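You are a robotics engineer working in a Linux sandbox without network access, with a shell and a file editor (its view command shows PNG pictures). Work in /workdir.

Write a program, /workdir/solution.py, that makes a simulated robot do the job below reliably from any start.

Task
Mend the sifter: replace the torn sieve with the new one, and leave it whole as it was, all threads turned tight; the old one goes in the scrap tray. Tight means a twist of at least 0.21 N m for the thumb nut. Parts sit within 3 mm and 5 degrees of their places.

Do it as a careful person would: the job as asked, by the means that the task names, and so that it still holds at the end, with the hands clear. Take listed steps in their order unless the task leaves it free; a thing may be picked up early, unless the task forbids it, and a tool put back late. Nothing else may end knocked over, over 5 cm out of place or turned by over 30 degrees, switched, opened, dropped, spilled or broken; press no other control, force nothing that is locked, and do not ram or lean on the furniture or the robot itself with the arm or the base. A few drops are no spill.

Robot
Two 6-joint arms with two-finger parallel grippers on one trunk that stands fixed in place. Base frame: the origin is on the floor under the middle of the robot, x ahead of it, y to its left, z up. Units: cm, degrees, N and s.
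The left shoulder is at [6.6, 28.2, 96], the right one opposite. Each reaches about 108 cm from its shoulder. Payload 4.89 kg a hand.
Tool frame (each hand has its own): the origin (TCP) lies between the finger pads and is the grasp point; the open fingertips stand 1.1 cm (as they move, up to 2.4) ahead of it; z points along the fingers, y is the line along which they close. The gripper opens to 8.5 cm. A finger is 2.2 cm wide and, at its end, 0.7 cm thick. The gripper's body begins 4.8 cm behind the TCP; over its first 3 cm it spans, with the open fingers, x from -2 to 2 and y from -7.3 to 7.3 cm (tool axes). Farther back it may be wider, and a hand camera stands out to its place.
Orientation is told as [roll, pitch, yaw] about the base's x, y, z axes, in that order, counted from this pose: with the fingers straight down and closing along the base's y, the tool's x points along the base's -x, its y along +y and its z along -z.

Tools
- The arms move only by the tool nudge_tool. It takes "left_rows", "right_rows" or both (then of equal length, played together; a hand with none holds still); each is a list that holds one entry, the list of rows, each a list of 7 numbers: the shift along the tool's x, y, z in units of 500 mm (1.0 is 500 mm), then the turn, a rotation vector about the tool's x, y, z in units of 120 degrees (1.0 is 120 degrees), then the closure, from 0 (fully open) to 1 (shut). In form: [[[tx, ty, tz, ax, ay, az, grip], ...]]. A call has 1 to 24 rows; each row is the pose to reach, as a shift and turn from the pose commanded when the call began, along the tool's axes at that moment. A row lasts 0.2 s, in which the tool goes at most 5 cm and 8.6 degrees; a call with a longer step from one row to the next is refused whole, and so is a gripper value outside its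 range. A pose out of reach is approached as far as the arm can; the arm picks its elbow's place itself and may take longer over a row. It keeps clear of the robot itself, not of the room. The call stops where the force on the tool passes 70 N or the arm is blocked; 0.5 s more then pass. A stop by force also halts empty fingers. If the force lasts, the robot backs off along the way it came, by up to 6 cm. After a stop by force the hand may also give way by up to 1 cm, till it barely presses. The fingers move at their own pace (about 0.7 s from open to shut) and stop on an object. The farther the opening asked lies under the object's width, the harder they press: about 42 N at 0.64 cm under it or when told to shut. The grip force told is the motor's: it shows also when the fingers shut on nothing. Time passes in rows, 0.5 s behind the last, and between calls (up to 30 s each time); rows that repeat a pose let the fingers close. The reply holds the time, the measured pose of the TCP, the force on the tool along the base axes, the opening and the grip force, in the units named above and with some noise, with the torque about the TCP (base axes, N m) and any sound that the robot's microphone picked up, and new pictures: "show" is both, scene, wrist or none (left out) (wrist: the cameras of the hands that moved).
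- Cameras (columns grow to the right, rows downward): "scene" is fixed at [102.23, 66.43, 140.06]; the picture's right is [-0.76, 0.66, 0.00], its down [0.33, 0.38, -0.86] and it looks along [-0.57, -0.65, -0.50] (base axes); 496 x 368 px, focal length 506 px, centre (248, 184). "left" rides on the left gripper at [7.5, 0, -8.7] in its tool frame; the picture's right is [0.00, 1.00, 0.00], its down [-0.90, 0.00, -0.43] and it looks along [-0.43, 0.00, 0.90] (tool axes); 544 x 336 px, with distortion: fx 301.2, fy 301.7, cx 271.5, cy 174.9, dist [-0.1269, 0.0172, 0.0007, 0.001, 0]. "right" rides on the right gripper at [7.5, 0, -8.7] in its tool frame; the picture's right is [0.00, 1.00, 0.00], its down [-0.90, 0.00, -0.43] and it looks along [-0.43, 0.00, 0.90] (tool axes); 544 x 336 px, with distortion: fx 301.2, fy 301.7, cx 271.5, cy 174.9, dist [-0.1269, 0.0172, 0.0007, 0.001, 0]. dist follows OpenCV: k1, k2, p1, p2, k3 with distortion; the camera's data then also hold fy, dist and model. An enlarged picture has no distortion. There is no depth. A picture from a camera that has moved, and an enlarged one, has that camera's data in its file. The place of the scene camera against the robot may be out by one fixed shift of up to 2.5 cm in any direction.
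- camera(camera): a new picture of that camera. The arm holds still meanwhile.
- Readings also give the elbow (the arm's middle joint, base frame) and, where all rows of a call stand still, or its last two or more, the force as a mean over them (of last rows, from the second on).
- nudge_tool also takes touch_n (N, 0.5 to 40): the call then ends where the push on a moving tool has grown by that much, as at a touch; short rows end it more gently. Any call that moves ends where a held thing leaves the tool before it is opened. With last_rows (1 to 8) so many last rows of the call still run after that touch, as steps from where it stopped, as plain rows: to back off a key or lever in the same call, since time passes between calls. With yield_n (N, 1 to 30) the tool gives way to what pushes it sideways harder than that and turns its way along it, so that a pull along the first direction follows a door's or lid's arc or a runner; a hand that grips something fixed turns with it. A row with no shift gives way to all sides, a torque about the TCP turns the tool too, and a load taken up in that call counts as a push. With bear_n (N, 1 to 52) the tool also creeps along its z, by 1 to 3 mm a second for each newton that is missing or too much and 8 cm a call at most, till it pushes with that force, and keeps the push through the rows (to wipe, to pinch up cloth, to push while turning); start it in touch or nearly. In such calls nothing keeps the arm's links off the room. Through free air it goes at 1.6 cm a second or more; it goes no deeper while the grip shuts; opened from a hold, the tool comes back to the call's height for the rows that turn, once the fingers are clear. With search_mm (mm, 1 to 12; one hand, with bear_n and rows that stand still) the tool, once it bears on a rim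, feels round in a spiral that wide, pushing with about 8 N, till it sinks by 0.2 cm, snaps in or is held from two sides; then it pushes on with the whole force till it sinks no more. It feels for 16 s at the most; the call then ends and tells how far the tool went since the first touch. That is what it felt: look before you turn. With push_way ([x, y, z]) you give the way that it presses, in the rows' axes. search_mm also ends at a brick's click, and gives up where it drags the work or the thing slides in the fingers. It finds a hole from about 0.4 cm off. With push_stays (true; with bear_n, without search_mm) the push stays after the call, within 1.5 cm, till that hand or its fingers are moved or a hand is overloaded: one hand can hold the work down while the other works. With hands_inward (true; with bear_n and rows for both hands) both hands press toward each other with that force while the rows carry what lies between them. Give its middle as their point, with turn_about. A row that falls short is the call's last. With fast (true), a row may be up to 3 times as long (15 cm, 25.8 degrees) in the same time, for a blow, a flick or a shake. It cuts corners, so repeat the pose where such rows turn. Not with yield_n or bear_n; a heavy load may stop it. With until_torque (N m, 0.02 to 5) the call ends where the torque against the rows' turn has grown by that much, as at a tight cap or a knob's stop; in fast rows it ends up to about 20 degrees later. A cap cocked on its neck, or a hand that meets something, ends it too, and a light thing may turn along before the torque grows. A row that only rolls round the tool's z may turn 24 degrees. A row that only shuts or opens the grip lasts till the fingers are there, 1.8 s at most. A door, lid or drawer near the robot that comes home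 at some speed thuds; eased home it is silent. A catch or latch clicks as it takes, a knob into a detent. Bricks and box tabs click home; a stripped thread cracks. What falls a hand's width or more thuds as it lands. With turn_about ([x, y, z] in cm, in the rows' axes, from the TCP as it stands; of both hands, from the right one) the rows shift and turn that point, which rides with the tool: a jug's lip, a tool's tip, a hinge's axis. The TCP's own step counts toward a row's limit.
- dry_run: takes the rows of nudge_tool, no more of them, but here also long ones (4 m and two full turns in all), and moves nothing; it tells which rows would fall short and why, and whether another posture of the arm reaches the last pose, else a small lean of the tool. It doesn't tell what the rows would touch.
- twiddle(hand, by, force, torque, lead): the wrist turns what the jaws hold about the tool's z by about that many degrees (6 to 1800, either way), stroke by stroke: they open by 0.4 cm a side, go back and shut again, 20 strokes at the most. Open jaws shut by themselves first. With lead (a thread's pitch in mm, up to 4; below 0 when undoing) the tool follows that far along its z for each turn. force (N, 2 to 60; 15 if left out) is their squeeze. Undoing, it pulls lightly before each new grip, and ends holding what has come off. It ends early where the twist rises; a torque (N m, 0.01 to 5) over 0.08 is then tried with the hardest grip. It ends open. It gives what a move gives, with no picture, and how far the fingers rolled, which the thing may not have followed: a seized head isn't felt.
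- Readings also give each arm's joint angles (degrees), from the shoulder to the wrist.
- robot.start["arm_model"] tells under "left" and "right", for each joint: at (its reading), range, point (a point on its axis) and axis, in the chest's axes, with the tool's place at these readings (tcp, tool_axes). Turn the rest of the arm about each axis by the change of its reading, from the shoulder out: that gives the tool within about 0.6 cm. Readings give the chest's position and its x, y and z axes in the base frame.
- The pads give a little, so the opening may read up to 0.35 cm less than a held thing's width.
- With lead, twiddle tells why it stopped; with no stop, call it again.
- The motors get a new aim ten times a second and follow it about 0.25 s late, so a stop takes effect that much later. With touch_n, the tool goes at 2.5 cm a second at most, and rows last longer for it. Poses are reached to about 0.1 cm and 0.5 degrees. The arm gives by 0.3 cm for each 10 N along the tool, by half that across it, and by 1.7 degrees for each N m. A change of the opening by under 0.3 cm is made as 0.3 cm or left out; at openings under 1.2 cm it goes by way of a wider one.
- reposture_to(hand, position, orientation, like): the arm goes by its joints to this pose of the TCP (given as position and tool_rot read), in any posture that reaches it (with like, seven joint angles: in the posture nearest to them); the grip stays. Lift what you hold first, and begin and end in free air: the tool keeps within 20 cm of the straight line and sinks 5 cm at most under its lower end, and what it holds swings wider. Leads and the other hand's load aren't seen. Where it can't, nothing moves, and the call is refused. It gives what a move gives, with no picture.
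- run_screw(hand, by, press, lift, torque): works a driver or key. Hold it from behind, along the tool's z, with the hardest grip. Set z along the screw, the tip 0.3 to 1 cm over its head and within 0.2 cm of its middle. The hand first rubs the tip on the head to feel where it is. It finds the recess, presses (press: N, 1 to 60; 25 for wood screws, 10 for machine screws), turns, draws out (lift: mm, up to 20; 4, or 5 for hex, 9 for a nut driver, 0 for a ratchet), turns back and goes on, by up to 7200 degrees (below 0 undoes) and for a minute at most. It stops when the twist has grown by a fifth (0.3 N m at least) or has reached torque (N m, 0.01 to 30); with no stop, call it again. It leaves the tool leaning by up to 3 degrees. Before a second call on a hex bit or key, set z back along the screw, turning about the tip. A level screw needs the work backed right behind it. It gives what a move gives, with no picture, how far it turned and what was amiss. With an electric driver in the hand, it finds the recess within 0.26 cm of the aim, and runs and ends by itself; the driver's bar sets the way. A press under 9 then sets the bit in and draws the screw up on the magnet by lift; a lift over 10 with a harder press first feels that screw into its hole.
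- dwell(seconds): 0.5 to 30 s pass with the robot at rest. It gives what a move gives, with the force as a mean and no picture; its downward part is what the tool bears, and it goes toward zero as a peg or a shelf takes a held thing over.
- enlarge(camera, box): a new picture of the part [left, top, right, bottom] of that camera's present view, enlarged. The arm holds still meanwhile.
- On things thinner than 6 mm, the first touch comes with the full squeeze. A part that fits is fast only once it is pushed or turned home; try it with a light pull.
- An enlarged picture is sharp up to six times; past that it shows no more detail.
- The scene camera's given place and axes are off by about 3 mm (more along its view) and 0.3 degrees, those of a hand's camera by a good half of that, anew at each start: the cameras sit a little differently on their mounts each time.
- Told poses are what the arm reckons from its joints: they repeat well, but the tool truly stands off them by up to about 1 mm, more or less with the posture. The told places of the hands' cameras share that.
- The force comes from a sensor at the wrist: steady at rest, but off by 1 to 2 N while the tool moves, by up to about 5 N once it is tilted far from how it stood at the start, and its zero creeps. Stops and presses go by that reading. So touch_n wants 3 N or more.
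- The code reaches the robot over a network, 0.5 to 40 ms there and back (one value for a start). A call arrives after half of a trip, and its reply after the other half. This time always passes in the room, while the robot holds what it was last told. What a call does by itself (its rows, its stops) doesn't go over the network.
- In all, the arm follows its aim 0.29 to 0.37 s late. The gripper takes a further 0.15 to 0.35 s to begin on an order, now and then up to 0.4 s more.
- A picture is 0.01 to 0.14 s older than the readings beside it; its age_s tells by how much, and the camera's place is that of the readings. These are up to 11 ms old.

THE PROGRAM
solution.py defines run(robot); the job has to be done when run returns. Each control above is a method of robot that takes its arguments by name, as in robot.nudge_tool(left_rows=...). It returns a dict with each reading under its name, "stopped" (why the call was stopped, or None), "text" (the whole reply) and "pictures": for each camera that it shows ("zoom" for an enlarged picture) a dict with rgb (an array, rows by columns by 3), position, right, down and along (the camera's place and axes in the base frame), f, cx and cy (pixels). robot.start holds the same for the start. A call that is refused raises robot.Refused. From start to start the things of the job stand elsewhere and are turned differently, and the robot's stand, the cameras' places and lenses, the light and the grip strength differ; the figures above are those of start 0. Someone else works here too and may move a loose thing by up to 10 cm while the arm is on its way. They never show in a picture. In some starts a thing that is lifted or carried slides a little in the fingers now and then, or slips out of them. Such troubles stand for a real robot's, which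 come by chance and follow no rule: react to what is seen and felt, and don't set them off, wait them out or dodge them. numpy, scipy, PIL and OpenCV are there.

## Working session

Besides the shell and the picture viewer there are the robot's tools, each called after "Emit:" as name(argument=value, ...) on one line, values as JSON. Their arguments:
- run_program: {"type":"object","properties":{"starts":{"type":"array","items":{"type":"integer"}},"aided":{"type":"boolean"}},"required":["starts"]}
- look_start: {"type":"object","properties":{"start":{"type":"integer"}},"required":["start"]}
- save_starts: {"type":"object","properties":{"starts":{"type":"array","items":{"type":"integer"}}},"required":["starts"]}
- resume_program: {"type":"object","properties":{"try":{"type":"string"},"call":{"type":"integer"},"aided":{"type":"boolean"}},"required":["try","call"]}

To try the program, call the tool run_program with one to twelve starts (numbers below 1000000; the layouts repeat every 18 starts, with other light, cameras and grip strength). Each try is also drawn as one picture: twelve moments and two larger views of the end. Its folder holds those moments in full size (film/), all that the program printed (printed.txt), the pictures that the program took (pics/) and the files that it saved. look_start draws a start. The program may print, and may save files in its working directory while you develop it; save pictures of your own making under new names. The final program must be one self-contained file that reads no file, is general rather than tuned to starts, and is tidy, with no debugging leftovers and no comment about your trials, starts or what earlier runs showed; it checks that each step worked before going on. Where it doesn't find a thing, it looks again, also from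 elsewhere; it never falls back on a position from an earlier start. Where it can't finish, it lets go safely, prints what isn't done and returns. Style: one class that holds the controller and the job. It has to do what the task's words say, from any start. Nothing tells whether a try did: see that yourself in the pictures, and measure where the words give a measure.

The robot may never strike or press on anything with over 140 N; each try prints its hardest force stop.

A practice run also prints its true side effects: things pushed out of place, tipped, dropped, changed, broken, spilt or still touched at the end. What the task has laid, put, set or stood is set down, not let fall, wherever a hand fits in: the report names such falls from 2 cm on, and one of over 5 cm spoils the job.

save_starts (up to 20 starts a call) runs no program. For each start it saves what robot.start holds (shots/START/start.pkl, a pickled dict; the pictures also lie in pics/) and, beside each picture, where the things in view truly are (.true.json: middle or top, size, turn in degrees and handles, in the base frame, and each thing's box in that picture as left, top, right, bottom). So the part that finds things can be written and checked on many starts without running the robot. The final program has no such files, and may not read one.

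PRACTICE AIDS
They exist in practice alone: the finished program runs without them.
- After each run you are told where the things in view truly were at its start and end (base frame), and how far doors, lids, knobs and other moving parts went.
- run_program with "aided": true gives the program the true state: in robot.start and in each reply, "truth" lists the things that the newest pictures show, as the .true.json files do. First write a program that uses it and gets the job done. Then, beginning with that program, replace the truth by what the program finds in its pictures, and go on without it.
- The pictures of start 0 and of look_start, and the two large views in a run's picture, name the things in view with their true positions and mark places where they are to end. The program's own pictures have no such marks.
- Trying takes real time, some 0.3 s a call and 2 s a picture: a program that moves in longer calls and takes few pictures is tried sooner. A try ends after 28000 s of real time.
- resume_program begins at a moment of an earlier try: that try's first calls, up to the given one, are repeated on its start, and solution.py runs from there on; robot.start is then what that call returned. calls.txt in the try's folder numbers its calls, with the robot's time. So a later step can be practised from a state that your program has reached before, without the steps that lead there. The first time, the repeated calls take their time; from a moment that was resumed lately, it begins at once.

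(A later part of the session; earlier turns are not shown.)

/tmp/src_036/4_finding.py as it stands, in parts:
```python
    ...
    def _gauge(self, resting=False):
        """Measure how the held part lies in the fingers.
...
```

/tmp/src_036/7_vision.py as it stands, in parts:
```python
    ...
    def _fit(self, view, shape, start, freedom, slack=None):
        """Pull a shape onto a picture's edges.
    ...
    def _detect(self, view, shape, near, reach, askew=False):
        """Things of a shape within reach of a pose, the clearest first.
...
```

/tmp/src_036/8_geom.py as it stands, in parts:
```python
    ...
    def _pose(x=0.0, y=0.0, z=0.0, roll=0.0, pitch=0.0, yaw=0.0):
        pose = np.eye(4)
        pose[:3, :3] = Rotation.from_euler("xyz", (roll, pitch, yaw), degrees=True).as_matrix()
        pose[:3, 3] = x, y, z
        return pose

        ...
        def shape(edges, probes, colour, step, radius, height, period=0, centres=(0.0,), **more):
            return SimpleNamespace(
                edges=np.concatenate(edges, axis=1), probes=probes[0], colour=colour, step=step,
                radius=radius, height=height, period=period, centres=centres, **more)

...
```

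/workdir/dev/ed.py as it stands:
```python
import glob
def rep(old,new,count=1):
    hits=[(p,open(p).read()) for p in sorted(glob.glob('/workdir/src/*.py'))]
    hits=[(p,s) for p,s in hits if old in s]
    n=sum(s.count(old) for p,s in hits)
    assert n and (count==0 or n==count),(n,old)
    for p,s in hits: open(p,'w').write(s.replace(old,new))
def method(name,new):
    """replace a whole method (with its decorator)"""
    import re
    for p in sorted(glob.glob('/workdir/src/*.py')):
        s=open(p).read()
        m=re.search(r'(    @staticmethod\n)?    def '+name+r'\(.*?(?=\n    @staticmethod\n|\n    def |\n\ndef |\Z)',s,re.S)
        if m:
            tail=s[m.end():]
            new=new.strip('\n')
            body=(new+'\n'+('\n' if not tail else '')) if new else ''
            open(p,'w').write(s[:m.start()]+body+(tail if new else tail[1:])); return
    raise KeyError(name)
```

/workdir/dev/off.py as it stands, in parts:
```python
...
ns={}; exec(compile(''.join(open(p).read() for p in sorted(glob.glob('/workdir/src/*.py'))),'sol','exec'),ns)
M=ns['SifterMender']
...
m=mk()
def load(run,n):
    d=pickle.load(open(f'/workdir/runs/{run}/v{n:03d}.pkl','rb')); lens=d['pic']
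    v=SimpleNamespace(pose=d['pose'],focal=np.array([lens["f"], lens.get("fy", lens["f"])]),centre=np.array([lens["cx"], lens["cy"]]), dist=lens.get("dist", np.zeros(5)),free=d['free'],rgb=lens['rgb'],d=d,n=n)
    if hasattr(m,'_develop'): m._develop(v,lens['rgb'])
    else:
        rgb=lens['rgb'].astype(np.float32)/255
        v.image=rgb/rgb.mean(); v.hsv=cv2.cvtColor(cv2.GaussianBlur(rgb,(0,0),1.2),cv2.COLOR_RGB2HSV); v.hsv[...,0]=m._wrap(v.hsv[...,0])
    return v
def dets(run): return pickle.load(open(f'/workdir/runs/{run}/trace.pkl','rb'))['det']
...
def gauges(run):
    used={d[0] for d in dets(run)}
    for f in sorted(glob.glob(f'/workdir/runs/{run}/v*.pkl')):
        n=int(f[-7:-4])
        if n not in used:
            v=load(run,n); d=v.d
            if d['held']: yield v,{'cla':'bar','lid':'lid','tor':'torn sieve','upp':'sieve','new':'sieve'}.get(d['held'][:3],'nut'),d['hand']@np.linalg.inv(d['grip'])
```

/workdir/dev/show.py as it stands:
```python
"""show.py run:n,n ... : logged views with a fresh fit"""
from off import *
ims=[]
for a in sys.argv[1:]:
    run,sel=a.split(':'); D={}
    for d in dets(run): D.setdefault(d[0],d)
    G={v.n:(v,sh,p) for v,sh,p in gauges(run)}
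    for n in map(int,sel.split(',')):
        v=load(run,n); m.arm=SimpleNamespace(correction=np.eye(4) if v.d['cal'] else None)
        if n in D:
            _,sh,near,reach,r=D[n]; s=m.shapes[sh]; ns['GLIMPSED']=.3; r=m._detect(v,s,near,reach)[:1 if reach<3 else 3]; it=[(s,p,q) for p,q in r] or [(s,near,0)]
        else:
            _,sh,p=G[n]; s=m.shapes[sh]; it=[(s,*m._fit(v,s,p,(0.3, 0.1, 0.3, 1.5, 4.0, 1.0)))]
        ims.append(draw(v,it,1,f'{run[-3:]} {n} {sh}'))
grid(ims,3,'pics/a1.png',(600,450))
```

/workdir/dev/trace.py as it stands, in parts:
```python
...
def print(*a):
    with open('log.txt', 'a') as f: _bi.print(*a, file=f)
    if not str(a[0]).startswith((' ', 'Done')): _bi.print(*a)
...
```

Emit:
run_program(starts=[3010,3012,3013,3014,3015,3016,3017,3018,3019,3020,3021,3022], aided=true)

```text
start 3010: the program ran to its end; ended at 981 s after 512 calls; force stops 0; side effects: none; picture: runs/036_start3010/film.png
truly, at the start (base frame, cm): sifter stand middle [61.1, 11.4, 86.0], turned -112.0 degrees; sieve pan middle [61.1, 11.4, 79.7], turned -112.0 degrees; blue sieve middle [61.1, 11.4, 82.9], turned -112.0 degrees; new sieve middle [40.4, 22.3, 77.9], turned -3.0 degrees; red sieve middle [61.1, 11.4, 89.3], turned -112.0 degrees; sieve lid middle [61.1, 11.4, 92.2], turned -112.0 degrees; clamp bar middle [61.1, 11.4, 94.4], turned -112.0 degrees; thumb nut middle [64.1, 18.8, 95.9], turned -112.0 degrees; thumb nut middle [58.2, 3.9, 95.9], turned -112.0 degrees; torn sieve middle [61.1, 11.4, 86.1], turned -112.0 degrees; scrap tray top [79.9, -12.0, 76.4], turned -45.0 degrees
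truly, at the end (base frame, cm): sifter stand middle [61.3, 11.3, 86.0], turned -112.0 degrees; sieve pan middle [61.3, 11.3, 79.7], turned -112.0 degrees; blue sieve middle [61.3, 11.4, 82.9], turned -112.0 degrees; new sieve middle [61.3, 11.4, 86.2], turned 61.0 degrees; red sieve middle [61.3, 11.4, 89.4], turned -114.0 degrees; sieve lid middle [61.3, 11.4, 92.3], turned -113.0 degrees; clamp bar middle [61.4, 11.4, 94.5], turned 68.0 degrees; thumb nut middle [64.3, 18.8, 96.0], turned -5.0 degrees; thumb nut middle [58.3, 3.9, 95.9], turned -8.0 degrees; torn sieve middle [79.9, -11.7, 78.3], turned -176.0 degrees; scrap tray top [79.9, -12.0, 76.4], turned -45.0 degrees
Trying again to put on the clamp bar: the clamp bar has slipped out of the fingers

start 3012: the program ran to its end; ended at 977 s after 550 calls; force stops 0; side effects: none; picture: runs/036_start3012/film.png
truly, at the start (base frame, cm): sifter stand middle [74.5, 17.3, 86.0], turned -101.0 degrees; sieve pan middle [74.5, 17.3, 79.7], turned -101.0 degrees; blue sieve middle [74.5, 17.3, 82.9], turned -101.0 degrees; new sieve middle [66.9, 40.7, 77.9], turned -91.0 degrees; red sieve middle [74.5, 17.3, 89.3], turned -101.0 degrees; sieve lid middle [74.5, 17.3, 92.2], turned -101.0 degrees; clamp bar middle [74.5, 17.3, 94.4], turned -101.0 degrees; thumb nut middle [76.0, 25.2, 95.9], turned -101.0 degrees; thumb nut middle [73.0, 9.5, 95.9], turned -101.0 degrees; torn sieve middle [74.5, 17.3, 86.1], turned -101.0 degrees; scrap tray top [101.1, -5.0, 76.4], turned -45.0 degrees
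truly, at the end (base frame, cm): sifter stand middle [74.4, 17.2, 86.0], turned -101.0 degrees; sieve pan middle [74.3, 17.3, 79.7], turned -101.0 degrees; blue sieve middle [74.3, 17.3, 82.9], turned -101.0 degrees; new sieve middle [74.3, 17.3, 86.1], turned -11.0 degrees; red sieve middle [74.3, 17.3, 89.3], turned -100.0 degrees; sieve lid middle [74.2, 17.3, 92.2], turned -101.0 degrees; clamp bar middle [74.4, 17.3, 94.4], turned -101.0 degrees; thumb nut middle [75.9, 25.1, 95.9], turned -14.0 degrees; thumb nut middle [72.8, 9.4, 95.9], turned -19.0 degrees; torn sieve middle [101.2, -5.2, 78.3], turned -136.0 degrees

start 3013: the program ran to its end; ended at 1017 s after 542 calls; force stops 0; side effects: none; picture: runs/036_start3013/film.png
truly, at the start (base frame, cm): sifter stand middle [80.9, 12.7, 86.0], turned -100.0 degrees; sieve pan middle [80.9, 12.7, 79.7], turned -100.0 degrees; blue sieve middle [80.9, 12.7, 82.9], turned -100.0 degrees; new sieve middle [61.4, 25.7, 77.9], turned -5.0 degrees; red sieve middle [80.9, 12.7, 89.3], turned -100.0 degrees; sieve lid middle [80.9, 12.7, 92.2], turned -100.0 degrees; clamp bar middle [80.9, 12.7, 94.4], turned -100.0 degrees; thumb nut middle [82.3, 20.6, 95.9], turned -100.0 degrees; thumb nut middle [79.5, 4.8, 95.9], turned -100.0 degrees; torn sieve middle [80.9, 12.7, 86.1], turned -100.0 degrees; scrap tray top [101.1, -4.9, 76.4], turned -45.0 degrees
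truly, at the end (base frame, cm): sifter stand middle [80.8, 12.4, 86.0], turned -101.0 degrees; sieve pan middle [80.7, 12.4, 79.7], turned -101.0 degrees; blue sieve middle [80.7, 12.4, 82.9], turned -101.0 degrees; new sieve middle [80.7, 12.4, 86.2], turned 73.0 degrees; red sieve middle [80.7, 12.4, 89.4], turned -105.0 degrees; sieve lid middle [80.7, 12.5, 92.3], turned -104.0 degrees; clamp bar middle [80.8, 12.4, 94.4], turned -101.0 degrees; thumb nut middle [82.4, 20.2, 95.9], turned -14.0 degrees; thumb nut middle [79.2, 4.5, 95.9], turned -2.0 degrees; torn sieve middle [100.9, -4.9, 78.3], turned -153.0 degrees; scrap tray top [101.1, -4.9, 76.4], turned -45.0 degrees

start 3014: the program ran to its end; ended at 913 s after 508 calls; force stops 0; side effects: none; picture: runs/036_start3014/film.png
truly, at the start (base frame, cm): sifter stand middle [64.7, 14.8, 86.0], turned 3.0 degrees; sieve pan middle [64.7, 14.8, 79.7], turned 3.0 degrees; blue sieve middle [64.7, 14.8, 82.9], turned 3.0 degrees; new sieve middle [42.6, 26.3, 77.9], turned -178.0 degrees; red sieve middle [64.7, 14.8, 89.3], turned 3.0 degrees; sieve lid middle [64.7, 14.8, 92.2], turned 3.0 degrees; clamp bar middle [64.7, 14.8, 94.4], turned 3.0 degrees; thumb nut middle [56.7, 14.3, 95.9], turned 3.0 degrees; thumb nut middle [72.6, 15.2, 95.9], turned 3.0 degrees; torn sieve middle [64.7, 14.8, 86.1], turned 3.0 degrees; scrap tray top [79.9, -5.0, 76.4], turned -45.0 degrees
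truly, at the end (base frame, cm): sifter stand middle [64.7, 15.3, 86.0], turned 2.0 degrees; sieve pan middle [64.8, 15.4, 79.7], turned 2.0 degrees; blue sieve middle [64.8, 15.4, 82.9], turned 3.0 degrees; new sieve middle [64.8, 15.4, 86.1], turned -175.0 degrees; red sieve middle [64.8, 15.4, 89.3], turned 3.0 degrees; sieve lid middle [64.8, 15.4, 92.2], turned 12.0 degrees; clamp bar middle [64.8, 15.3, 94.5], turned 2.0 degrees; thumb nut middle [56.8, 15.0, 96.0], turned 109.0 degrees; thumb nut middle [72.7, 15.5, 95.9], turned 79.0 degrees; torn sieve middle [79.9, -4.9, 78.3], turned -16.0 degrees; scrap tray top [79.9, -5.0, 76.4], turned -45.0 degrees
Trying again to put on the lid: the lid has slipped out of the fingers

start 3015: the program ran to its end; ended at 1089 s after 601 calls; force stops 0; side effects: none; picture: runs/036_start3015/film.png
truly, at the start (base frame, cm): sifter stand middle [86.1, 20.0, 86.0], turned -79.0 degrees; sieve pan middle [86.1, 20.0, 79.7], turned -79.0 degrees; blue sieve middle [86.1, 20.0, 82.9], turned -79.0 degrees; new sieve middle [66.0, 31.1, 77.9], turned 165.0 degrees; red sieve middle [86.1, 20.0, 89.3], turned -79.0 degrees; sieve lid middle [86.1, 20.0, 92.2], turned -79.0 degrees; clamp bar middle [86.1, 20.0, 94.4], turned -79.0 degrees; thumb nut middle [84.5, 27.9, 95.9], turned -79.0 degrees; thumb nut middle [87.6, 12.2, 95.9], turned -79.0 degrees; torn sieve middle [86.1, 20.0, 86.1], turned -79.0 degrees; scrap tray top [94.0, -5.0, 76.4], turned -45.0 degrees
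truly, at the end (base frame, cm): sifter stand middle [86.0, 19.6, 86.0], turned -79.0 degrees; sieve pan middle [85.9, 19.6, 79.7], turned -79.0 degrees; blue sieve middle [85.9, 19.6, 82.9], turned -79.0 degrees; new sieve middle [86.0, 19.6, 86.1], turned 87.0 degrees; red sieve middle [86.0, 19.6, 89.3], turned -80.0 degrees; sieve lid middle [86.0, 19.5, 92.2], turned -79.0 degrees; clamp bar middle [86.0, 19.7, 94.4], turned -79.0 degrees; thumb nut middle [84.5, 27.5, 95.9], turned 9.0 degrees; thumb nut middle [87.4, 11.7, 95.9], turned 63.0 degrees; torn sieve middle [94.1, -5.2, 78.3], turned -55.0 degrees; scrap tray top [94.0, -5.0, 76.4], turned -45.0 degrees

start 3016: the program ran to its end; ended at 921 s after 505 calls; force stops 0; side effects: none; picture: runs/036_start3016/film.png
truly, at the start (base frame, cm): sifter stand middle [68.3, 19.0, 86.0], turned -4.0 degrees; sieve pan middle [68.3, 19.0, 79.7], turned -4.0 degrees; blue sieve middle [68.3, 19.0, 82.9], turned -4.0 degrees; new sieve middle [58.0, 35.9, 77.9], turned -125.0 degrees; red sieve middle [68.3, 19.0, 89.3], turned -4.0 degrees; sieve lid middle [68.3, 19.0, 92.2], turned -4.0 degrees; clamp bar middle [68.3, 19.0, 94.4], turned -4.0 degrees; thumb nut middle [60.3, 19.6, 95.9], turned -4.0 degrees; thumb nut middle [76.3, 18.4, 95.9], turned -4.0 degrees; torn sieve middle [68.3, 19.0, 86.1], turned -4.0 degrees; scrap tray top [83.4, -1.4, 76.4], turned -45.0 degrees
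truly, at the end (base frame, cm): sifter stand middle [68.3, 19.0, 86.0], turned -5.0 degrees; sieve pan middle [68.4, 19.0, 79.7], turned -6.0 degrees; blue sieve middle [68.4, 19.0, 82.9], turned -6.0 degrees; new sieve middle [68.4, 19.0, 86.1], turned -128.0 degrees; red sieve middle [68.4, 19.0, 89.3], turned -6.0 degrees; sieve lid middle [68.4, 19.0, 92.2], turned -5.0 degrees; clamp bar middle [68.4, 19.0, 94.5], turned -6.0 degrees; thumb nut middle [60.4, 19.8, 95.9], turned 88.0 degrees; thumb nut middle [76.3, 18.3, 96.0], turned 109.0 degrees; torn sieve middle [83.3, -1.4, 78.3], turned -26.0 degrees; scrap tray top [83.4, -1.4, 76.4], turned -45.0 degrees

start 3017: the program ran to its end; ended at 956 s after 539 calls; force stops 0; side effects: none; picture: runs/036_start3017/film.png
truly, at the start (base frame, cm): sifter stand middle [76.6, -0.6, 86.0], turned -30.0 degrees; sieve pan middle [76.6, -0.6, 79.7], turned -30.0 degrees; blue sieve middle [76.6, -0.6, 82.9], turned -30.0 degrees; new sieve middle [55.2, 19.7, 77.9], turned 25.0 degrees; red sieve middle [76.6, -0.6, 89.3], turned -30.0 degrees; sieve lid middle [76.6, -0.6, 92.2], turned -30.0 degrees; clamp bar middle [76.6, -0.6, 94.4], turned -30.0 degrees; thumb nut middle [69.7, 3.4, 95.9], turned -30.0 degrees; thumb nut middle [83.6, -4.7, 95.9], turned -30.0 degrees; torn sieve middle [76.6, -0.6, 86.1], turned -30.0 degrees; scrap tray top [94.0, -19.1, 76.4], turned -45.0 degrees
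truly, at the end (base frame, cm): sifter stand middle [76.9, -0.8, 86.0], turned -28.0 degrees; sieve pan middle [77.0, -0.8, 79.7], turned -28.0 degrees; blue sieve middle [77.0, -0.7, 82.9], turned -28.0 degrees; new sieve middle [77.0, -0.7, 86.1], turned 0.0 degrees; red sieve middle [77.0, -0.7, 89.3], turned -29.0 degrees; sieve lid middle [77.0, -0.7, 92.2], turned -26.0 degrees; clamp bar middle [77.0, -0.9, 94.4], turned -28.0 degrees; thumb nut middle [69.8, 2.9, 95.9], turned 57.0 degrees; thumb nut middle [84.0, -4.6, 95.9], turned 61.0 degrees; torn sieve middle [93.9, -19.2, 78.3], turned -25.0 degrees; scrap tray top [94.0, -19.1, 76.4], turned -45.0 degrees

start 3018: the program ran to its end; ended at 1302 s after 459 calls; force stops 0; side effects: none; picture: runs/036_start3018/film.png
truly, at the start (base frame, cm): sifter stand middle [75.9, 15.8, 86.0], turned -59.0 degrees; sieve pan middle [75.9, 15.8, 79.7], turned -59.0 degrees; blue sieve middle [75.9, 15.8, 82.9], turned -59.0 degrees; new sieve middle [63.8, 34.9, 77.9], turned -14.0 degrees; red sieve middle [75.9, 15.8, 89.3], turned -59.0 degrees; sieve lid middle [75.9, 15.8, 92.2], turned -59.0 degrees; clamp bar middle [75.9, 15.8, 94.4], turned -59.0 degrees; thumb nut middle [71.7, 22.7, 95.9], turned -59.0 degrees; thumb nut middle [80.0, 9.0, 95.9], turned -59.0 degrees; torn sieve middle [75.9, 15.8, 86.1], turned -59.0 degrees; scrap tray top [94.0, -12.0, 76.4], turned -45.0 degrees
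truly, at the end (base frame, cm): sifter stand middle [75.9, 16.0, 86.0], turned -58.0 degrees; sieve pan middle [75.8, 16.1, 79.7], turned -58.0 degrees; blue sieve middle [75.9, 16.0, 82.9], turned -58.0 degrees; new sieve middle [75.9, 16.0, 86.1], turned -72.0 degrees; red sieve middle [75.8, 16.0, 89.4], turned -99.0 degrees; sieve lid middle [75.8, 16.0, 92.2], turned -57.0 degrees; clamp bar middle [60.0, 22.0, 76.7], turned -107.0 degrees; thumb nut middle [57.4, 23.6, 76.8], turned -12.0 degrees; thumb nut middle [73.9, 34.0, 76.8], turned 35.0 degrees; torn sieve middle [93.8, -11.9, 78.3], turned -96.0 degrees
Trying again to put on the upper sieve: the upper sieve has slipped out of the fingers
Trying again to put on the clamp bar: the clamp bar is not seen in its place
Trying again to put on the clamp bar: no grip suits the clamp bar and its spot
Trying again to put on the clamp bar: no grip suits the clamp bar and its spot
Trying again to put on the clamp bar: no grip suits the clamp bar and its spot
Trying again to put on the clamp bar: no grip suits the clamp bar and its spot
Trying again to put on the clamp bar: no grip suits the clamp bar and its spot
Trying again to put on the clamp bar: no grip suits the clamp bar and its spot
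Trying again to put on the clamp bar: no grip suits the clamp bar and its spot
Trying again to put on the clamp bar: no grip suits the clamp bar and its spot
Trying again to put on the clamp bar: no grip suits the clamp bar and its spot
Trying again to put on the clamp bar: no grip suits the clamp bar and its spot
Trying again to put on the clamp bar: no grip suits the clamp bar and its spot
Giving up: could not put on the clamp bar. Not done: put on the clamp bar; screw the first nut tight; screw the second nut tight

start 3019: the program ran to its end; ended at 1048 s after 587 calls; force stops 0; side effects: none; picture: runs/036_start3019/film.png
truly, at the start (base frame, cm): sifter stand middle [69.8, -0.8, 86.0], turned -80.0 degrees; sieve pan middle [69.8, -0.8, 79.7], turned -80.0 degrees; blue sieve middle [69.8, -0.8, 82.9], turned -80.0 degrees; new sieve middle [54.5, 25.2, 77.9], turned 78.0 degrees; red sieve middle [69.8, -0.8, 89.3], turned -80.0 degrees; sieve lid middle [69.8, -0.8, 92.2], turned -80.0 degrees; clamp bar middle [69.8, -0.8, 94.4], turned -80.0 degrees; thumb nut middle [68.3, 7.0, 95.9], turned -80.0 degrees; thumb nut middle [71.2, -8.7, 95.9], turned -80.0 degrees; torn sieve middle [69.8, -0.8, 86.1], turned -80.0 degrees; scrap tray top [90.5, -15.6, 76.4], turned -45.0 degrees
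truly, at the end (base frame, cm): sifter stand middle [69.6, -1.1, 86.0], turned -80.0 degrees; sieve pan middle [69.5, -1.1, 79.7], turned -80.0 degrees; blue sieve middle [69.5, -1.1, 82.9], turned -80.0 degrees; new sieve middle [69.5, -1.1, 86.1], turned -5.0 degrees; red sieve middle [69.5, -1.1, 89.3], turned -80.0 degrees; sieve lid middle [69.5, -1.1, 92.2], turned -144.0 degrees; clamp bar middle [69.6, -1.2, 94.4], turned -80.0 degrees; thumb nut middle [68.3, 6.8, 95.9], turned 6.0 degrees; thumb nut middle [70.9, -9.0, 95.9], turned 5.0 degrees; torn sieve middle [90.5, -15.5, 78.3], turned -85.0 degrees; scrap tray top [90.5, -15.6, 76.4], turned -45.0 degrees
Trying again to put on the new sieve: the new sieve has slipped out of the fingers
Trying again to put on the new sieve: the new sieve does not go home
Trying again to put on the lid: the lid is not where it was
Trying again to put on the lid: the lid has slipped out of the fingers

start 3020: the program ran to its end; ended at 1035 s after 584 calls; force stops 0; side effects: none; picture: runs/036_start3020/film.png
truly, at the start (base frame, cm): sifter stand middle [77.5, 10.8, 86.0], turned -86.0 degrees; sieve pan middle [77.5, 10.8, 79.7], turned -86.0 degrees; blue sieve middle [77.5, 10.8, 82.9], turned -86.0 degrees; new sieve middle [63.2, 28.4, 77.9], turned 38.0 degrees; red sieve middle [77.5, 10.8, 89.3], turned -86.0 degrees; sieve lid middle [77.5, 10.8, 92.2], turned -86.0 degrees; clamp bar middle [77.5, 10.8, 94.4], turned -86.0 degrees; thumb nut middle [77.1, 18.8, 95.9], turned -86.0 degrees; thumb nut middle [78.0, 2.8, 95.9], turned -86.0 degrees; torn sieve middle [77.5, 10.8, 86.1], turned -86.0 degrees; scrap tray top [87.0, -12.0, 76.4], turned -45.0 degrees
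truly, at the end (base frame, cm): sifter stand middle [77.5, 10.7, 86.0], turned -87.0 degrees; sieve pan middle [77.4, 10.8, 79.7], turned -87.0 degrees; blue sieve middle [77.4, 10.8, 82.9], turned -87.0 degrees; new sieve middle [77.4, 10.8, 86.1], turned 50.0 degrees; red sieve middle [77.4, 10.8, 89.3], turned -87.0 degrees; sieve lid middle [77.4, 10.7, 92.2], turned 172.0 degrees; clamp bar middle [77.5, 10.7, 94.4], turned -87.0 degrees; thumb nut middle [77.1, 18.7, 95.9], turned -8.0 degrees; thumb nut middle [77.9, 2.7, 95.9], turned -3.0 degrees; torn sieve middle [86.6, -12.3, 78.3], turned -134.0 degrees; scrap tray top [87.0, -12.0, 76.4], turned -45.0 degrees
Trying again to put on the lid: the lid is not where it was
Trying again to put on the clamp bar: the clamp bar does not go home
Trying again to put on the clamp bar: the clamp bar does not go home
Trying again to put on the clamp bar: the clamp bar does not go home

start 3021: the program ran to its end; ended at 947 s after 522 calls; force stops 0; side effects: none; picture: runs/036_start3021/film.png
truly, at the start (base frame, cm): sifter stand middle [72.0, 5.2, 86.0], turned -81.0 degrees; sieve pan middle [72.0, 5.2, 79.7], turned -81.0 degrees; blue sieve middle [72.0, 5.2, 82.9], turned -81.0 degrees; new sieve middle [57.8, 24.4, 77.9], turned 155.0 degrees; red sieve middle [72.0, 5.2, 89.3], turned -81.0 degrees; sieve lid middle [72.0, 5.2, 92.2], turned -81.0 degrees; clamp bar middle [72.0, 5.2, 94.4], turned -81.0 degrees; thumb nut middle [70.7, 13.1, 95.9], turned -81.0 degrees; thumb nut middle [73.3, -2.7, 95.9], turned -81.0 degrees; torn sieve middle [72.0, 5.2, 86.1], turned -81.0 degrees; scrap tray top [94.0, -12.0, 76.4], turned -45.0 degrees
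truly, at the end (base frame, cm): sifter stand middle [71.9, 5.1, 86.0], turned -81.0 degrees; sieve pan middle [71.8, 5.2, 79.7], turned -81.0 degrees; blue sieve middle [71.8, 5.2, 82.9], turned -81.0 degrees; new sieve middle [71.8, 5.2, 86.1], turned 72.0 degrees; red sieve middle [71.8, 5.2, 89.3], turned -81.0 degrees; sieve lid middle [71.8, 5.2, 92.2], turned -80.0 degrees; clamp bar middle [71.8, 5.2, 94.5], turned -81.0 degrees; thumb nut middle [70.6, 13.0, 95.9], turned 5.0 degrees; thumb nut middle [73.1, -2.8, 96.0], turned 34.0 degrees; torn sieve middle [93.9, -12.1, 78.3], turned -75.0 degrees

start 3022: the program ran to its end; ended at 1044 s after 576 calls; force stops 0; side effects: none; picture: runs/036_start3022/film.png
truly, at the start (base frame, cm): sifter stand middle [64.6, 2.9, 86.0], turned -18.0 degrees; sieve pan middle [64.6, 2.9, 79.7], turned -18.0 degrees; blue sieve middle [64.6, 2.9, 82.9], turned -18.0 degrees; new sieve middle [56.8, 32.6, 77.9], turned -139.0 degrees; red sieve middle [64.6, 2.9, 89.3], turned -18.0 degrees; sieve lid middle [64.6, 2.9, 92.2], turned -18.0 degrees; clamp bar middle [64.6, 2.9, 94.4], turned -18.0 degrees; thumb nut middle [57.0, 5.3, 95.9], turned -18.0 degrees; thumb nut middle [72.2, 0.5, 95.9], turned -18.0 degrees; torn sieve middle [64.6, 2.9, 86.1], turned -18.0 degrees; scrap tray top [83.4, -8.5, 76.4], turned -45.0 degrees
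truly, at the end (base frame, cm): sifter stand middle [64.4, 2.6, 86.0], turned -18.0 degrees; sieve pan middle [64.3, 2.6, 79.7], turned -16.0 degrees; blue sieve middle [64.3, 2.6, 82.9], turned -16.0 degrees; new sieve middle [64.3, 2.6, 86.1], turned 121.0 degrees; red sieve middle [64.3, 2.6, 89.3], turned -16.0 degrees; sieve lid middle [64.3, 2.6, 92.2], turned -19.0 degrees; clamp bar middle [64.5, 2.6, 94.4], turned -18.0 degrees; thumb nut middle [56.8, 5.1, 95.9], turned 67.0 degrees; thumb nut middle [72.0, 0.1, 95.9], turned 65.0 degrees; torn sieve middle [83.4, -8.4, 78.3], turned -3.0 degrees; scrap tray top [83.4, -8.5, 76.4], turned -45.0 degrees
Trying again to put on the new sieve: the new sieve does not go home
Trying again to put on the new sieve: the new sieve does not go home
Trying again to put on the clamp bar: the fingers have missed the clamp bar
```

```bash
cd /workdir && N=12 python dev/rep.py 036 | grep -v "^    \[" | cut -c1-190
```

```text
== 036_start3010 done 13 twist []
   411.6 GAUGE upper sieve <0.00 -0.00 0.00|-0.0> q0.64/0.72 w0.41 v45
   418.9 GAUGE upper sieve <0.00 -0.00 0.00|-0.0> q0.75/0.75 w0.41 v46
   454.6 GAUGE torn sieve <0.05 0.01 -0.30|0.2 -0.0 0.0> q0.93/0.93 w0.41 v51
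   489.9 GAUGE new sieve <-0.15 0.01 -0.54|0.1 -0.4 -0.0> q0.78/0.92 w0.41 v57
   c321 NOTE ['stopped in row 3 (left hand): the held thing left the tool; the commanded pose is now the measured one']
   Trying again to put on the clamp bar: the clamp bar has slipped out of the fingers
   FOUND clamp bar bar <74.06 33.09 77.40|-60.3> views 74-75 63s clamp(74.0 33.2 76.7 y-60 t0)
   674.6 c347 set_down(<61.19 11.34 95.10|68.7> 2.30) -> 0.31 <61.13 11.43 96.55|0.3 0.2 68.7> F[0.7, -0.4, 0.3] T-0.04 w2.59/25
== 036_start3012 done 13 twist []
   555.0 GAUGE new sieve <-0.07 0.06 -0.48|2.2 -2.4 0.0> q0.77/0.81 w0.41 v74
   627.4 c351 detect(view85 sieve <74.29 17.33 91.30|79.5> 1.50 False) -> ((<74.63 17.27 91.30|79.5>,0.58))
== 036_start3013 done 13 twist []
   184.2 c93 set_down(<89.00 29.00 77.60|160.0>) -> 0.29 <88.74 29.10 78.81|-0.1 -0.2 160.3> F[-0.4, 0.9, 1.6] T0.0 w2.90/18
   318.2 c163 set_down(<83.00 32.00 77.60|160.0>) -> 0.28 <82.87 32.13 78.74|0.2 0.4 159.9> F[-0.5, 0.3, 1.3] T0.01 w3.01/17
   495.4 c263 detect(view60 torn sieve <72.81 30.20 79.90|60.0> 1.50 False) -> ()
   632.7 c330 set_down(<80.54 12.49 91.30|79.1> 0.70) -> 0.26 <75.88 13.40 91.88|-0.9 0.0 79.2> F[0.3, 0.7, 0.6] T-0.01 w0.45/29
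== 036_start3014 done 13 twist []
   c296 NOTE ['stopped in row 1 (left hand): the held thing left the tool; the commanded pose is now the measured one']
   Trying again to put on the lid: the lid has slipped out of the fingers
   FOUND lid lid <51.00 37.28 79.00|0.0> views 68-69 19s sieve(50.9 37.4 77.5 y8 t0)
== 036_start3015 done 13 twist []
   532.8 GAUGE upper sieve <0.00 -0.01 -0.68|-0.5 0.3 0.0> q0.90/0.90 w0.40 v55
   682.1 GAUGE new sieve <0.09 -0.02 -0.31|-0.4 0.0 0.0> q0.93/0.93 w0.40 v79
   802.8 c437 set_down(<85.96 19.54 95.10|-78.7> 2.30) -> 0.28 <86.05 19.57 96.58|0.1 -0.7 101.5> F[-0.3, -1.0, 2.0] T-0.01 w2.60/20
== 036_start3016 done 13 twist []
   378.8 c199 set_down(<88.00 38.00 79.00|20.0>) -> 0.32 <88.06 38.10 80.01|0.6 0.3 20.1> F[-0.3, 0.1, 0.9] T-0.01 w3.00/22
   422.5 c224 detect(view48 torn sieve <68.25 18.64 88.10|-4.3> 1.50 False) -> ((<68.09 18.62 88.10|-4.3>,0.56))
   426.1 c228 detect(view50 torn sieve <68.22 18.70 88.10|-4.3> 1.50 False) -> ()
   450.6 GAUGE torn sieve <-0.03 -0.06 -0.43|-0.4 0.1 0.0> q0.86/0.86 w0.40 v55
   501.0 c269 set_down(<68.24 18.74 88.10|-4.3> 0.70) -> 0.24 <67.90 14.07 88.71|0.2 -0.3 -4.3> F[-0.8, 0.2, 0.6] T0.04 w0.45/30
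   528.5 GAUGE upper sieve <-0.03 -0.02 -0.51|-0.7 -0.1 0.0> q0.95/0.95 w0.40 v67
   539.8 c292 set_down(<68.33 18.79 91.30|-4.3> 0.70) -> 0.25 <67.99 14.07 92.44|0.8 0.0 -4.2> F[-0.6, -0.1, 1.2] T0.04 w0.40/30
   617.5 c339 set_down(<68.22 18.88 95.10|-4.6> 2.30) -> 0.26 <68.25 18.93 96.50|0.0 -0.9 -4.3> F[-0.4, 0.5, 1.4] T0.03 w2.60/20
== 036_start3017 done 13 twist []
   504.6 c286 detect(view66 sieve <76.60 -0.77 84.90|-29.1> 1.50 False) -> ((<76.62 -0.85 84.90|-29.1>,0.57))
   508.3 c288 detect(view67 sieve <76.60 -0.77 84.90|-29.1> 1.50 False) -> ((<76.65 -0.81 84.90|-29.1>,0.59))
== 036_start3018 done 10 twist []
   165.7 GAUGE first nut <-0.22 -0.01 0.30|-0.1 -0.4 -0.0> q1.00/1.00 w2.89 v20
   174.9 c91 set_down(<59.00 23.00 77.60|120.0>) -> 0.32 <58.93 23.17 78.78|0.2 0.4 120.1> F[0.2, -0.5, -0.1] T0.0 w2.89/20
   312.5 GAUGE second nut <-0.22 -0.05 0.29|-0.1 -0.2 -0.0> q0.91/0.91 w3.00 v34
   322.4 c172 set_down(<74.00 34.00 77.60|160.0>) -> 0.36 <73.75 34.02 78.80|0.4 0.3 160.1> F[-0.2, 0.1, -0.3] T0.01 w3.00/20
   c304 NOTE ['stopped in row 3 (left hand): the held thing left the tool; the commanded pose is now the measured one']
   Trying again to put on the upper sieve: the upper sieve has slipped out of the fingers
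   FOUND upper sieve sieve <78.85 43.22 79.90|0.0> views 73-74 30s red(79.0 43.2 77.9 y-40 t0)
   672.6 GAUGE clamp bar <0.00 0.00 0.00|0.0> q0.54/0.59 w2.58 v88 bias<0.00 0.00 0.00|0.0>
   689.8 GAUGE clamp bar <0.00 0.00 0.00|0.0> q0.67/0.74 w2.58 v91
   701.6 GAUGE clamp bar <0.00 0.00 0.00|0.0> q0.57/0.65 w2.58 v92
   MOVED clamp bar (array([58. , 12. , 76.7]), 354, -45.0) [63.7  5.4 76.7] 355 -44.0
== 036_start3019 done 13 twist []
   329.0 GAUGE clamp bar <0.05 0.03 0.08|-0.2 2.1 -0.0> q1.00/1.00 w2.60 v39
   342.4 GAUGE clamp bar <0.04 -0.00 0.01|-0.1 2.4 0.0> q1.00/1.00 w2.60 v40
   342.4 c189 set_down(<84.00 11.00 77.40|-90.0>) -> 0.46 <83.92 11.25 78.65|-0.4 2.1 90.2> F[0.0, 0.0, 1.0] T0.01 w2.60/20
   c277 NOTE ['stopped in row 3 (right hand): the held thing left the tool; the commanded pose is now the measured one']
   Trying again to put on the new sieve: the new sieve has slipped out of the fingers
   FOUND new sieve sieve <54.32 25.44 79.90|0.0> views 67-68 16s new(54.3 25.4 77.9 y75 t0)
   530.4 GAUGE new sieve <0.15 0.14 0.30|0.3 -1.2 0.0> q0.67/0.86 w0.44 v72
   542.5 GAUGE new sieve <0.00 0.00 0.00|-0.0> q0.61/0.75 w0.44 v73
   542.5 c300 set_down(<69.43 -0.96 88.10|-79.6> 0.70) -> 0.80 <74.00 -0.04 89.07|0.3 -1.0 100.1> F[0.7, -0.4, 2.2] T0.01 w0.44/31
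   Trying again to put on the new sieve: the new sieve does not go home
   MOVED sieve lid (array([82.9, 30.2, 77.5]), 356, -61.0) [85.8 35.9 77.5] 357 -61.0
== 036_start3020 done 13 twist []
   457.9 GAUGE torn sieve <0.00 -0.05 -1.14|-0.9 0.1 -0.0> q0.47/0.94 w0.44 v58
   562.6 c309 detect(view73 lid <63.98 -3.97 79.00|-100.0> 1.50 False) -> ()
   564.5 c311 detect(view74 lid <63.98 -3.97 79.00|-100.0> 1.50 False) -> ()
   567.6 c313 detect(view75 lid <63.98 -3.97 79.00|-100.0> 1.50 False) -> ()
   Trying again to put on the lid: the lid is not where it was
   FOUND lid lid <65.47 -9.63 78.56|0.4 -0.9 -0.0> views 76-77 17s sieve(65.6 -9.6 77.5 y-100 t0)
   606.3 GAUGE lid <-0.10 -0.09 0.23|0.3 2.0 -0.0> q0.92/0.92 w2.96 v81
   652.0 c360 set_down(<77.51 10.75 95.10|-86.5> 2.30) -> 2.45 <77.54 10.65 98.94|0.7 -0.8 -86.6> F[-0.7, 0.8, 0.8] T-0.02 w2.60/19
   Trying again to put on the clamp bar: the clamp bar does not go home
   667.6 c373 set_down(<77.51 10.75 95.10|-86.5> 2.30) -> 2.47 <77.59 10.67 98.92|0.6 -0.9 -86.6> F[-0.2, 0.5, 1.1] T0.0 w2.60/19
   MOVED sieve lid (array([64. , -3.9, 77.5]), 307, -100.0) [65.6 -9.6 77.5] 308 -100.0
== 036_start3021 done 13 twist []
== 036_start3022 done 13 twist []
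   491.6 GAUGE new sieve <-0.36 0.29 -0.05|-0.1 0.1 0.0> q0.68/0.78 w0.39 v66 bias<-0.31 0.20 0.48|1.9 5.3 0.2>
   504.6 GAUGE new sieve <-0.04 0.07 0.30|1.7 4.4 -0.0> q0.85/0.85 w0.39 v68
   516.2 c288 set_down(<64.41 2.89 88.10|-16.9> 0.70) -> 1.01 <66.07 7.03 89.03|-2.0 -4.4 -16.6> F[0.5, 0.8, 2.5] T0.0 w0.39/37
   Trying again to put on the new sieve: the new sieve does not go home
   535.8 c299 set_down(<64.43 2.89 88.10|-16.9> 0.70) -> 0.96 <66.09 7.12 88.96|-2.6 -5.3 -16.9> F[0.4, 1.0, 2.2] T0.01 w0.39/38
   Trying again to put on the new sieve: the new sieve does not go home
   547.4 c306 set_down(<46.00 25.00 79.90|0.0>) -> 0.74 <46.27 29.46 80.71|-2.0 -5.0 0.3> F[0.4, 0.6, 1.4] T0.03 w0.39/38
   Trying again to put on the clamp bar: the fingers have missed the clamp bar
   FOUND clamp bar bar <87.13 19.30 77.40|-77.6> views 95-96 76s clamp(87.3 19.3 76.7 y-77 t0)
   750.0 c410 set_down(<64.38 2.78 95.10|-17.3> 2.30) -> 0.24 <64.48 2.85 96.65|-0.4 -0.8 -17.3> F[-0.5, -1.2, 1.4] T0.02 w2.61/24
   MOVED clamp bar (array([80.2, 15. , 76.7]), 379, -75.0) [87.3 19.3 76.7] 380 -77.0
```

```bash
cd /workdir && python dev/show.py 036_start3022:66,68 036_start3010:45 036_start3019:73 036_start3012:85 036_start3013:60 036_start3016:48,50 036_start3017:66
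```

```text
(no output)
```

View /workdir/pics/a1.png

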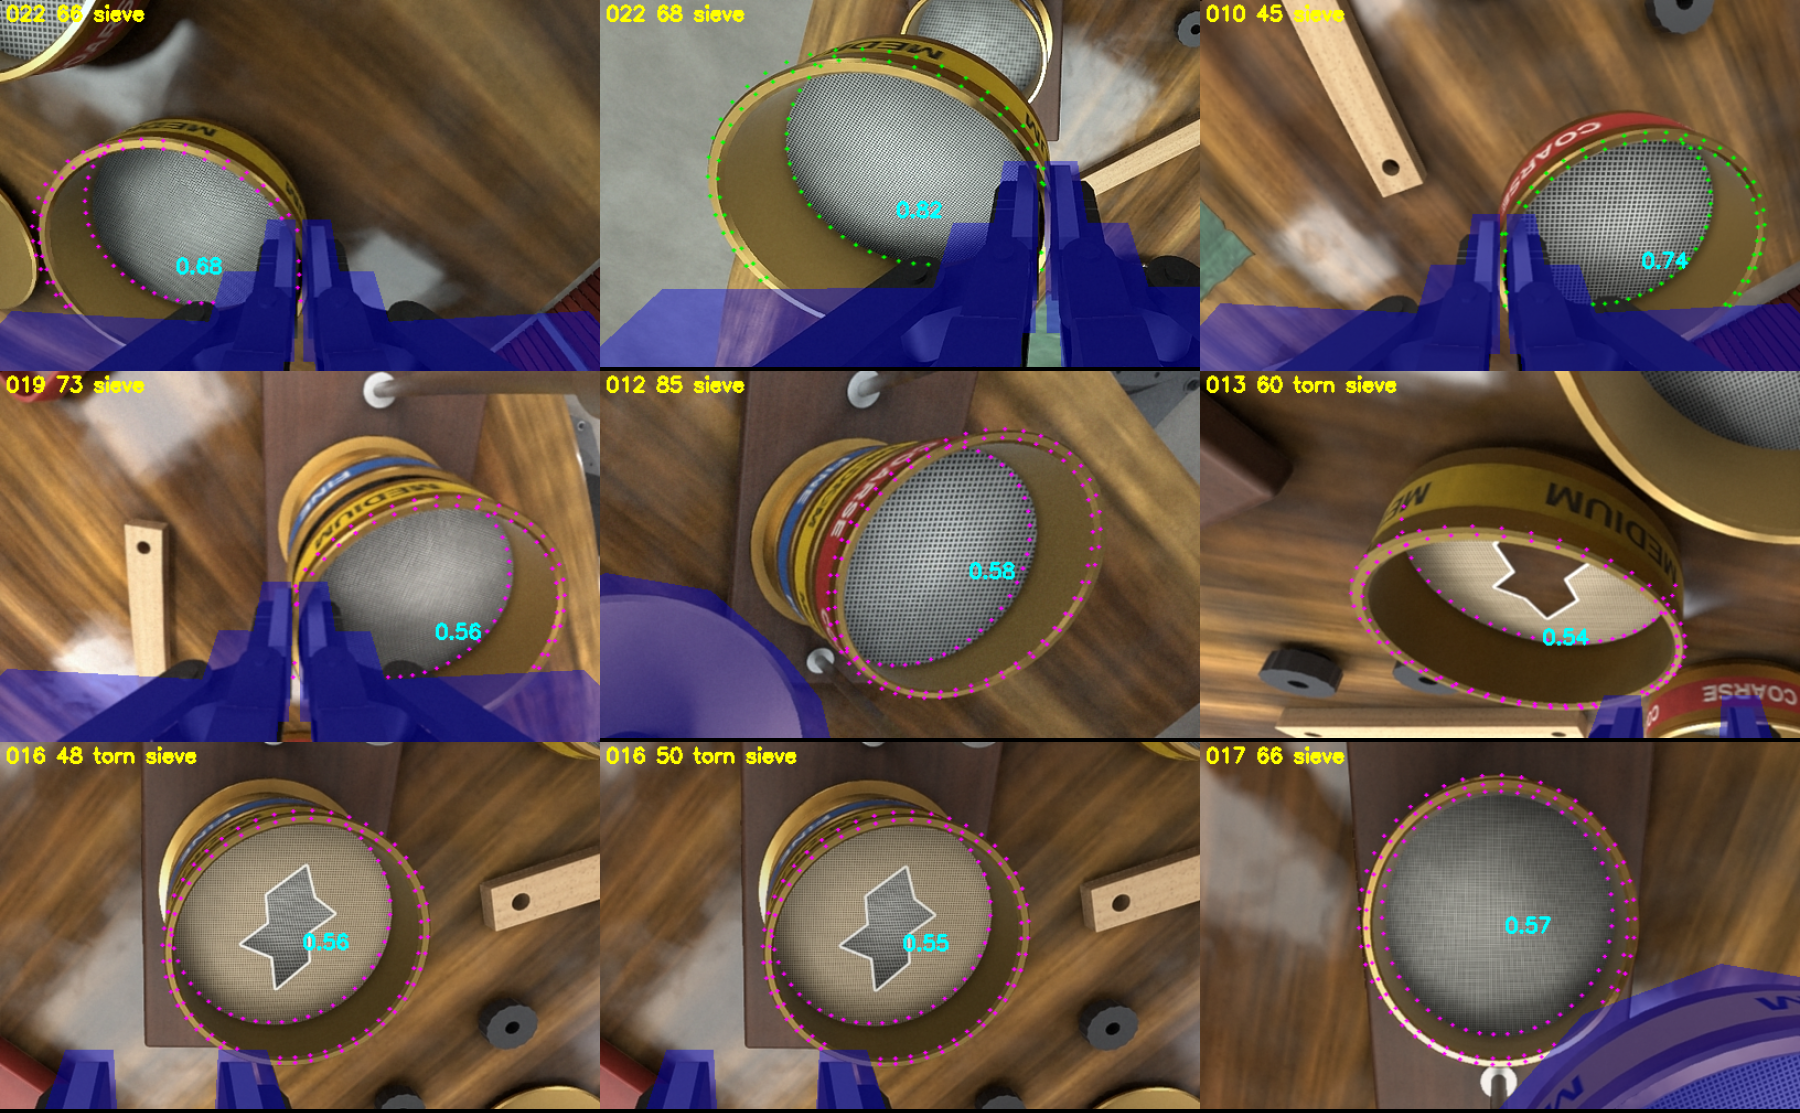

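```bash
cd /workdir && nproc && cat > dev/bench_mk.py <<'EOF'
"""collect sieve views with truth"""
from off import *
cases=[]
for d in sorted(glob.glob('/workdir/runs/033*')+glob.glob('/workdir/runs/036*')+glob.glob('/workdir/runs/025*')):
    run=os.path.basename(d)
    def truth(v,p):
        c=[x for x in v.d['truth'] if 'centre' in x and x['name'] in ('new sieve','red sieve','blue sieve','torn sieve')]
        c=[(np.linalg.norm(np.array(x['centre'])+(0,0,1.98)-p[:3,3]),x) for x in c]
        e,x=min(c,key=lambda t:t[0]) if c else (9,None)
        return (np.array(x['centre']),x['tilt']) if e<1.6 else None
    for n,sh,near,reach,r in dets(run):
        if 'sieve' in sh and reach<=1.5:
            v=load(run,n); t=truth(v,near)
            if t: cases.append(('det',run,n,sh,near,reach,t))
    for v,sh,p in gauges(run):
        if 'sieve' in sh and (t:=truth(v,p)): cases.append(('gauge',run,v.n,sh,p,0,t))
pickle.dump(cases,open('/tmp/cases.pkl','wb')); print(len(cases),sum(c[0]=='det' for c in cases))
EOF
python dev/bench_mk.py
cat > dev/bench.py <<'EOF'
"""sieve fits against truth with the present sources"""
from off import *
from multiprocessing import Pool
import itertools
cv2.setNumThreads(1)
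ns['GLIMPSED']=.3
def one(c):
    kind,run,n,sh,near,reach,(tc,tt)=c; v=load(run,n); s=m.shapes[sh]
    m.arm=SimpleNamespace(correction=np.eye(4) if v.d['cal'] else None); t=time.time()
    if kind=='det':
        r=m._detect(v,s,near,reach); p,q=r[0] if r else (near,0)
    else:
        m.held=SimpleNamespace(shape=s,pose=None,name=sh); m.bias=np.eye(4); m.grip=v.d['grip']; m._hand=lambda:v.d['hand']; m._picture=lambda *a,**k:v
        fits=[]; of=M._best_fit; o2=M._fit
        m._fit=lambda *a,**k:(fits.append(o2(m,*a,**k)),fits[-1])[1]
        m._gauge(); del m._fit
        p=v.d['hand']@np.linalg.inv(m.grip); q=min(fits,key=lambda f:np.abs(f[0]-p).sum())[1]
    e=(p@[0,0,-1.95,1])[:3]-tc
    return kind,run,n,v.d['cal'],q,e,np.degrees(np.arccos(min(1,p[2,2])))-tt,time.time()-t,p
if __name__=='__main__':
    R=Pool().map(one,pickle.load(open('/tmp/cases.pkl','rb')),8); pickle.dump(R,open('/tmp/bench_%s.pkl'%(sys.argv[1:]or['x'])[0],'wb'))
    for kind in('det','gauge'):
        r=[x for x in R if x[0]==kind and x[3]]; q=np.array([x[4] for x in r]); e=np.array([np.hypot(*x[5][:2]) for x in r]); z=np.array([abs(x[5][2]) for x in r]); t=np.array([abs(x[6]) for x in r])
        P=lambda a,ps:np.round(np.percentile(a,ps),2)
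        print(kind,len(r),'q',P(q,[1,5,25,50]),'xy',P(e,[50,90,97,100]),'z',P(z,[50,90,97,100]),'tilt',P(t,[50,90,97,100]),'%.2fs'%np.mean([x[7] for x in r]))
        for x in sorted(r,key=lambda x:-np.hypot(*x[5][:2]))[:6]+sorted(r,key=lambda x:x[4])[:5]: print('   ',x[1],x[2],'q%.2f'%x[4],np.round(x[5],2),'%.1f'%x[6])
EOF
time python dev/bench.py base
```

```text
2
898 505
det 365 q [0.58 0.82 0.89 0.93] xy [0.1  0.17 0.21 0.36] z [0.05 0.05 0.15 0.15] tilt [0. 1. 1. 1.] 0.03s
    036_start3012 85 q0.58 [ 0.33 -0.13  0.05] 0.0
    033_start3005 78 q0.75 [0.05 0.32 0.05] 0.0
    033_start3000 66 q0.68 [-0.31 -0.05  0.05] 0.0
    036_start3018 83 q0.87 [-0.3  -0.05 -0.05] -1.0
    033_start3008 56 q0.93 [-0.22 -0.13  0.05] 0.0
    036_start3018 80 q0.93 [-0.23  0.01 -0.05] -1.0
    036_start3013 60 q0.54 [-0.18  0.03  0.05] 0.0
    036_start3016 50 q0.55 [-0.12 -0.16  0.05] 0.0
    036_start3016 48 q0.56 [-0.11 -0.18  0.05] 0.0
    036_start3017 66 q0.57 [-0.08 -0.05  0.05] 0.0
    036_start3012 85 q0.58 [ 0.33 -0.13  0.05] 0.0
gauge 393 q [0.75 0.79 0.85 0.89] xy [0.1  0.18 0.24 0.66] z [0.06 0.17 0.27 0.52] tilt [0.38 0.73 1.58 5.62] 0.07s
    036_start3022 72 q0.57 [-0.39  0.53  0.26] -5.5
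    036_start3022 69 q0.78 [-0.17  0.46  0.12] -3.4
    036_start3022 73 q0.85 [-0.    0.34  0.09] 0.1
    036_start3019 73 q0.77 [ 0.32 -0.09  0.42] -0.9
    036_start3019 75 q0.77 [0.3  0.05 0.27] -0.5
    036_start3022 74 q0.90 [-0.05  0.3   0.04] -0.6
    036_start3022 72 q0.57 [-0.39  0.53  0.26] -5.5
    036_start3019 74 q0.66 [ 0.26 -0.03  0.52] -1.0
    036_start3010 46 q0.72 [-0.01 -0.02  0.06] 0.1
    036_start3010 45 q0.74 [ 0.04 -0.02  0.07] 0.2
    036_start3018 50 q0.75 [-0.15  0.   -0.01] 0.3
real	0m27.609s
user	0m49.574s
sys	0m3.000s
```

```bash
cd /workdir && cp -r src /tmp/src_b0 && cat > /tmp/e.py <<'EOF'
import sys; sys.path.insert(0,'/workdir/dev')
from ed import *
method('_best_fit','''
    def _best_fit(self, view, shape, starts, freedom, slack=None):
        """The best fit from several starts, of which the first is the likeliest."""
        fits = [self._fit(view, shape, start, freedom, slack) for start in starts]
        best = max(fits, key=lambda fit: fit[1] + 0.04 * (fit is fits[0]))
        fits = [best] + [self._fit(view, shape, best[0] @ self._pose(yaw=a) @ self._pose(x=shape.step, yaw=-a), freedom, 0.6 * shape.step) for a in range(0, 360, 60)]
        return max(fits, key=lambda fit: fit[1] + 0.04 * (fit is fits[0]))
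''')
EOF
python /tmp/e.py; time python dev/bench.py b
```

```text
det 365 q [0.77 0.82 0.9  0.93] xy [0.1  0.17 0.21 0.32] z [0.05 0.05 0.15 0.15] tilt [0. 1. 1. 1.] 0.11s
    033_start3005 78 q0.75 [0.05 0.32 0.05] 0.0
    036_start3018 83 q0.87 [-0.3  -0.05 -0.05] -1.0
    033_start3008 56 q0.93 [-0.22 -0.13  0.05] 0.0
    036_start3018 80 q0.93 [-0.23  0.01 -0.05] -1.0
    036_start3018 67 q0.93 [-0.23  0.    0.05] 0.0
    036_start3022 75 q0.95 [-0.1   0.19  0.05] 0.0
    036_start3017 67 q0.66 [0.   0.13 0.05] 0.0
    036_start3016 48 q0.70 [-0.06 -0.    0.05] 0.0
    033_start3005 78 q0.75 [0.05 0.32 0.05] 0.0
    036_start3012 85 q0.76 [ 0.07 -0.04  0.05] 0.0
    033_start3006 47 q0.78 [-0.09 -0.05  0.05] 0.0
gauge 393 q [0.76 0.8  0.86 0.89] xy [0.1  0.18 0.23 0.66] z [0.06 0.16 0.25 0.52] tilt [0.37 0.72 1.58 5.62] 0.07s
    036_start3022 72 q0.57 [-0.39  0.53  0.26] -5.5
    036_start3022 73 q0.85 [-0.    0.34  0.09] 0.1
    036_start3019 73 q0.77 [ 0.32 -0.09  0.42] -0.9
    036_start3022 74 q0.90 [-0.05  0.3   0.04] -0.6
    036_start3022 68 q0.80 [-0.16  0.25 -0.13] 2.5
    036_start3022 71 q0.86 [-0.06  0.25  0.2 ] 0.3
    036_start3022 72 q0.57 [-0.39  0.53  0.26] -5.5
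    036_start3010 45 q0.67 [ 0.04 -0.02  0.07] 0.2
    036_start3010 46 q0.72 [-0.01 -0.02  0.06] 0.1
    036_start3018 50 q0.75 [-0.15  0.   -0.01] 0.3
    036_start3018 72 q0.76 [-0.11  0.04  0.2 ] 2.3
real	0m47.965s
user	1m23.548s
sys	0m7.733s
```

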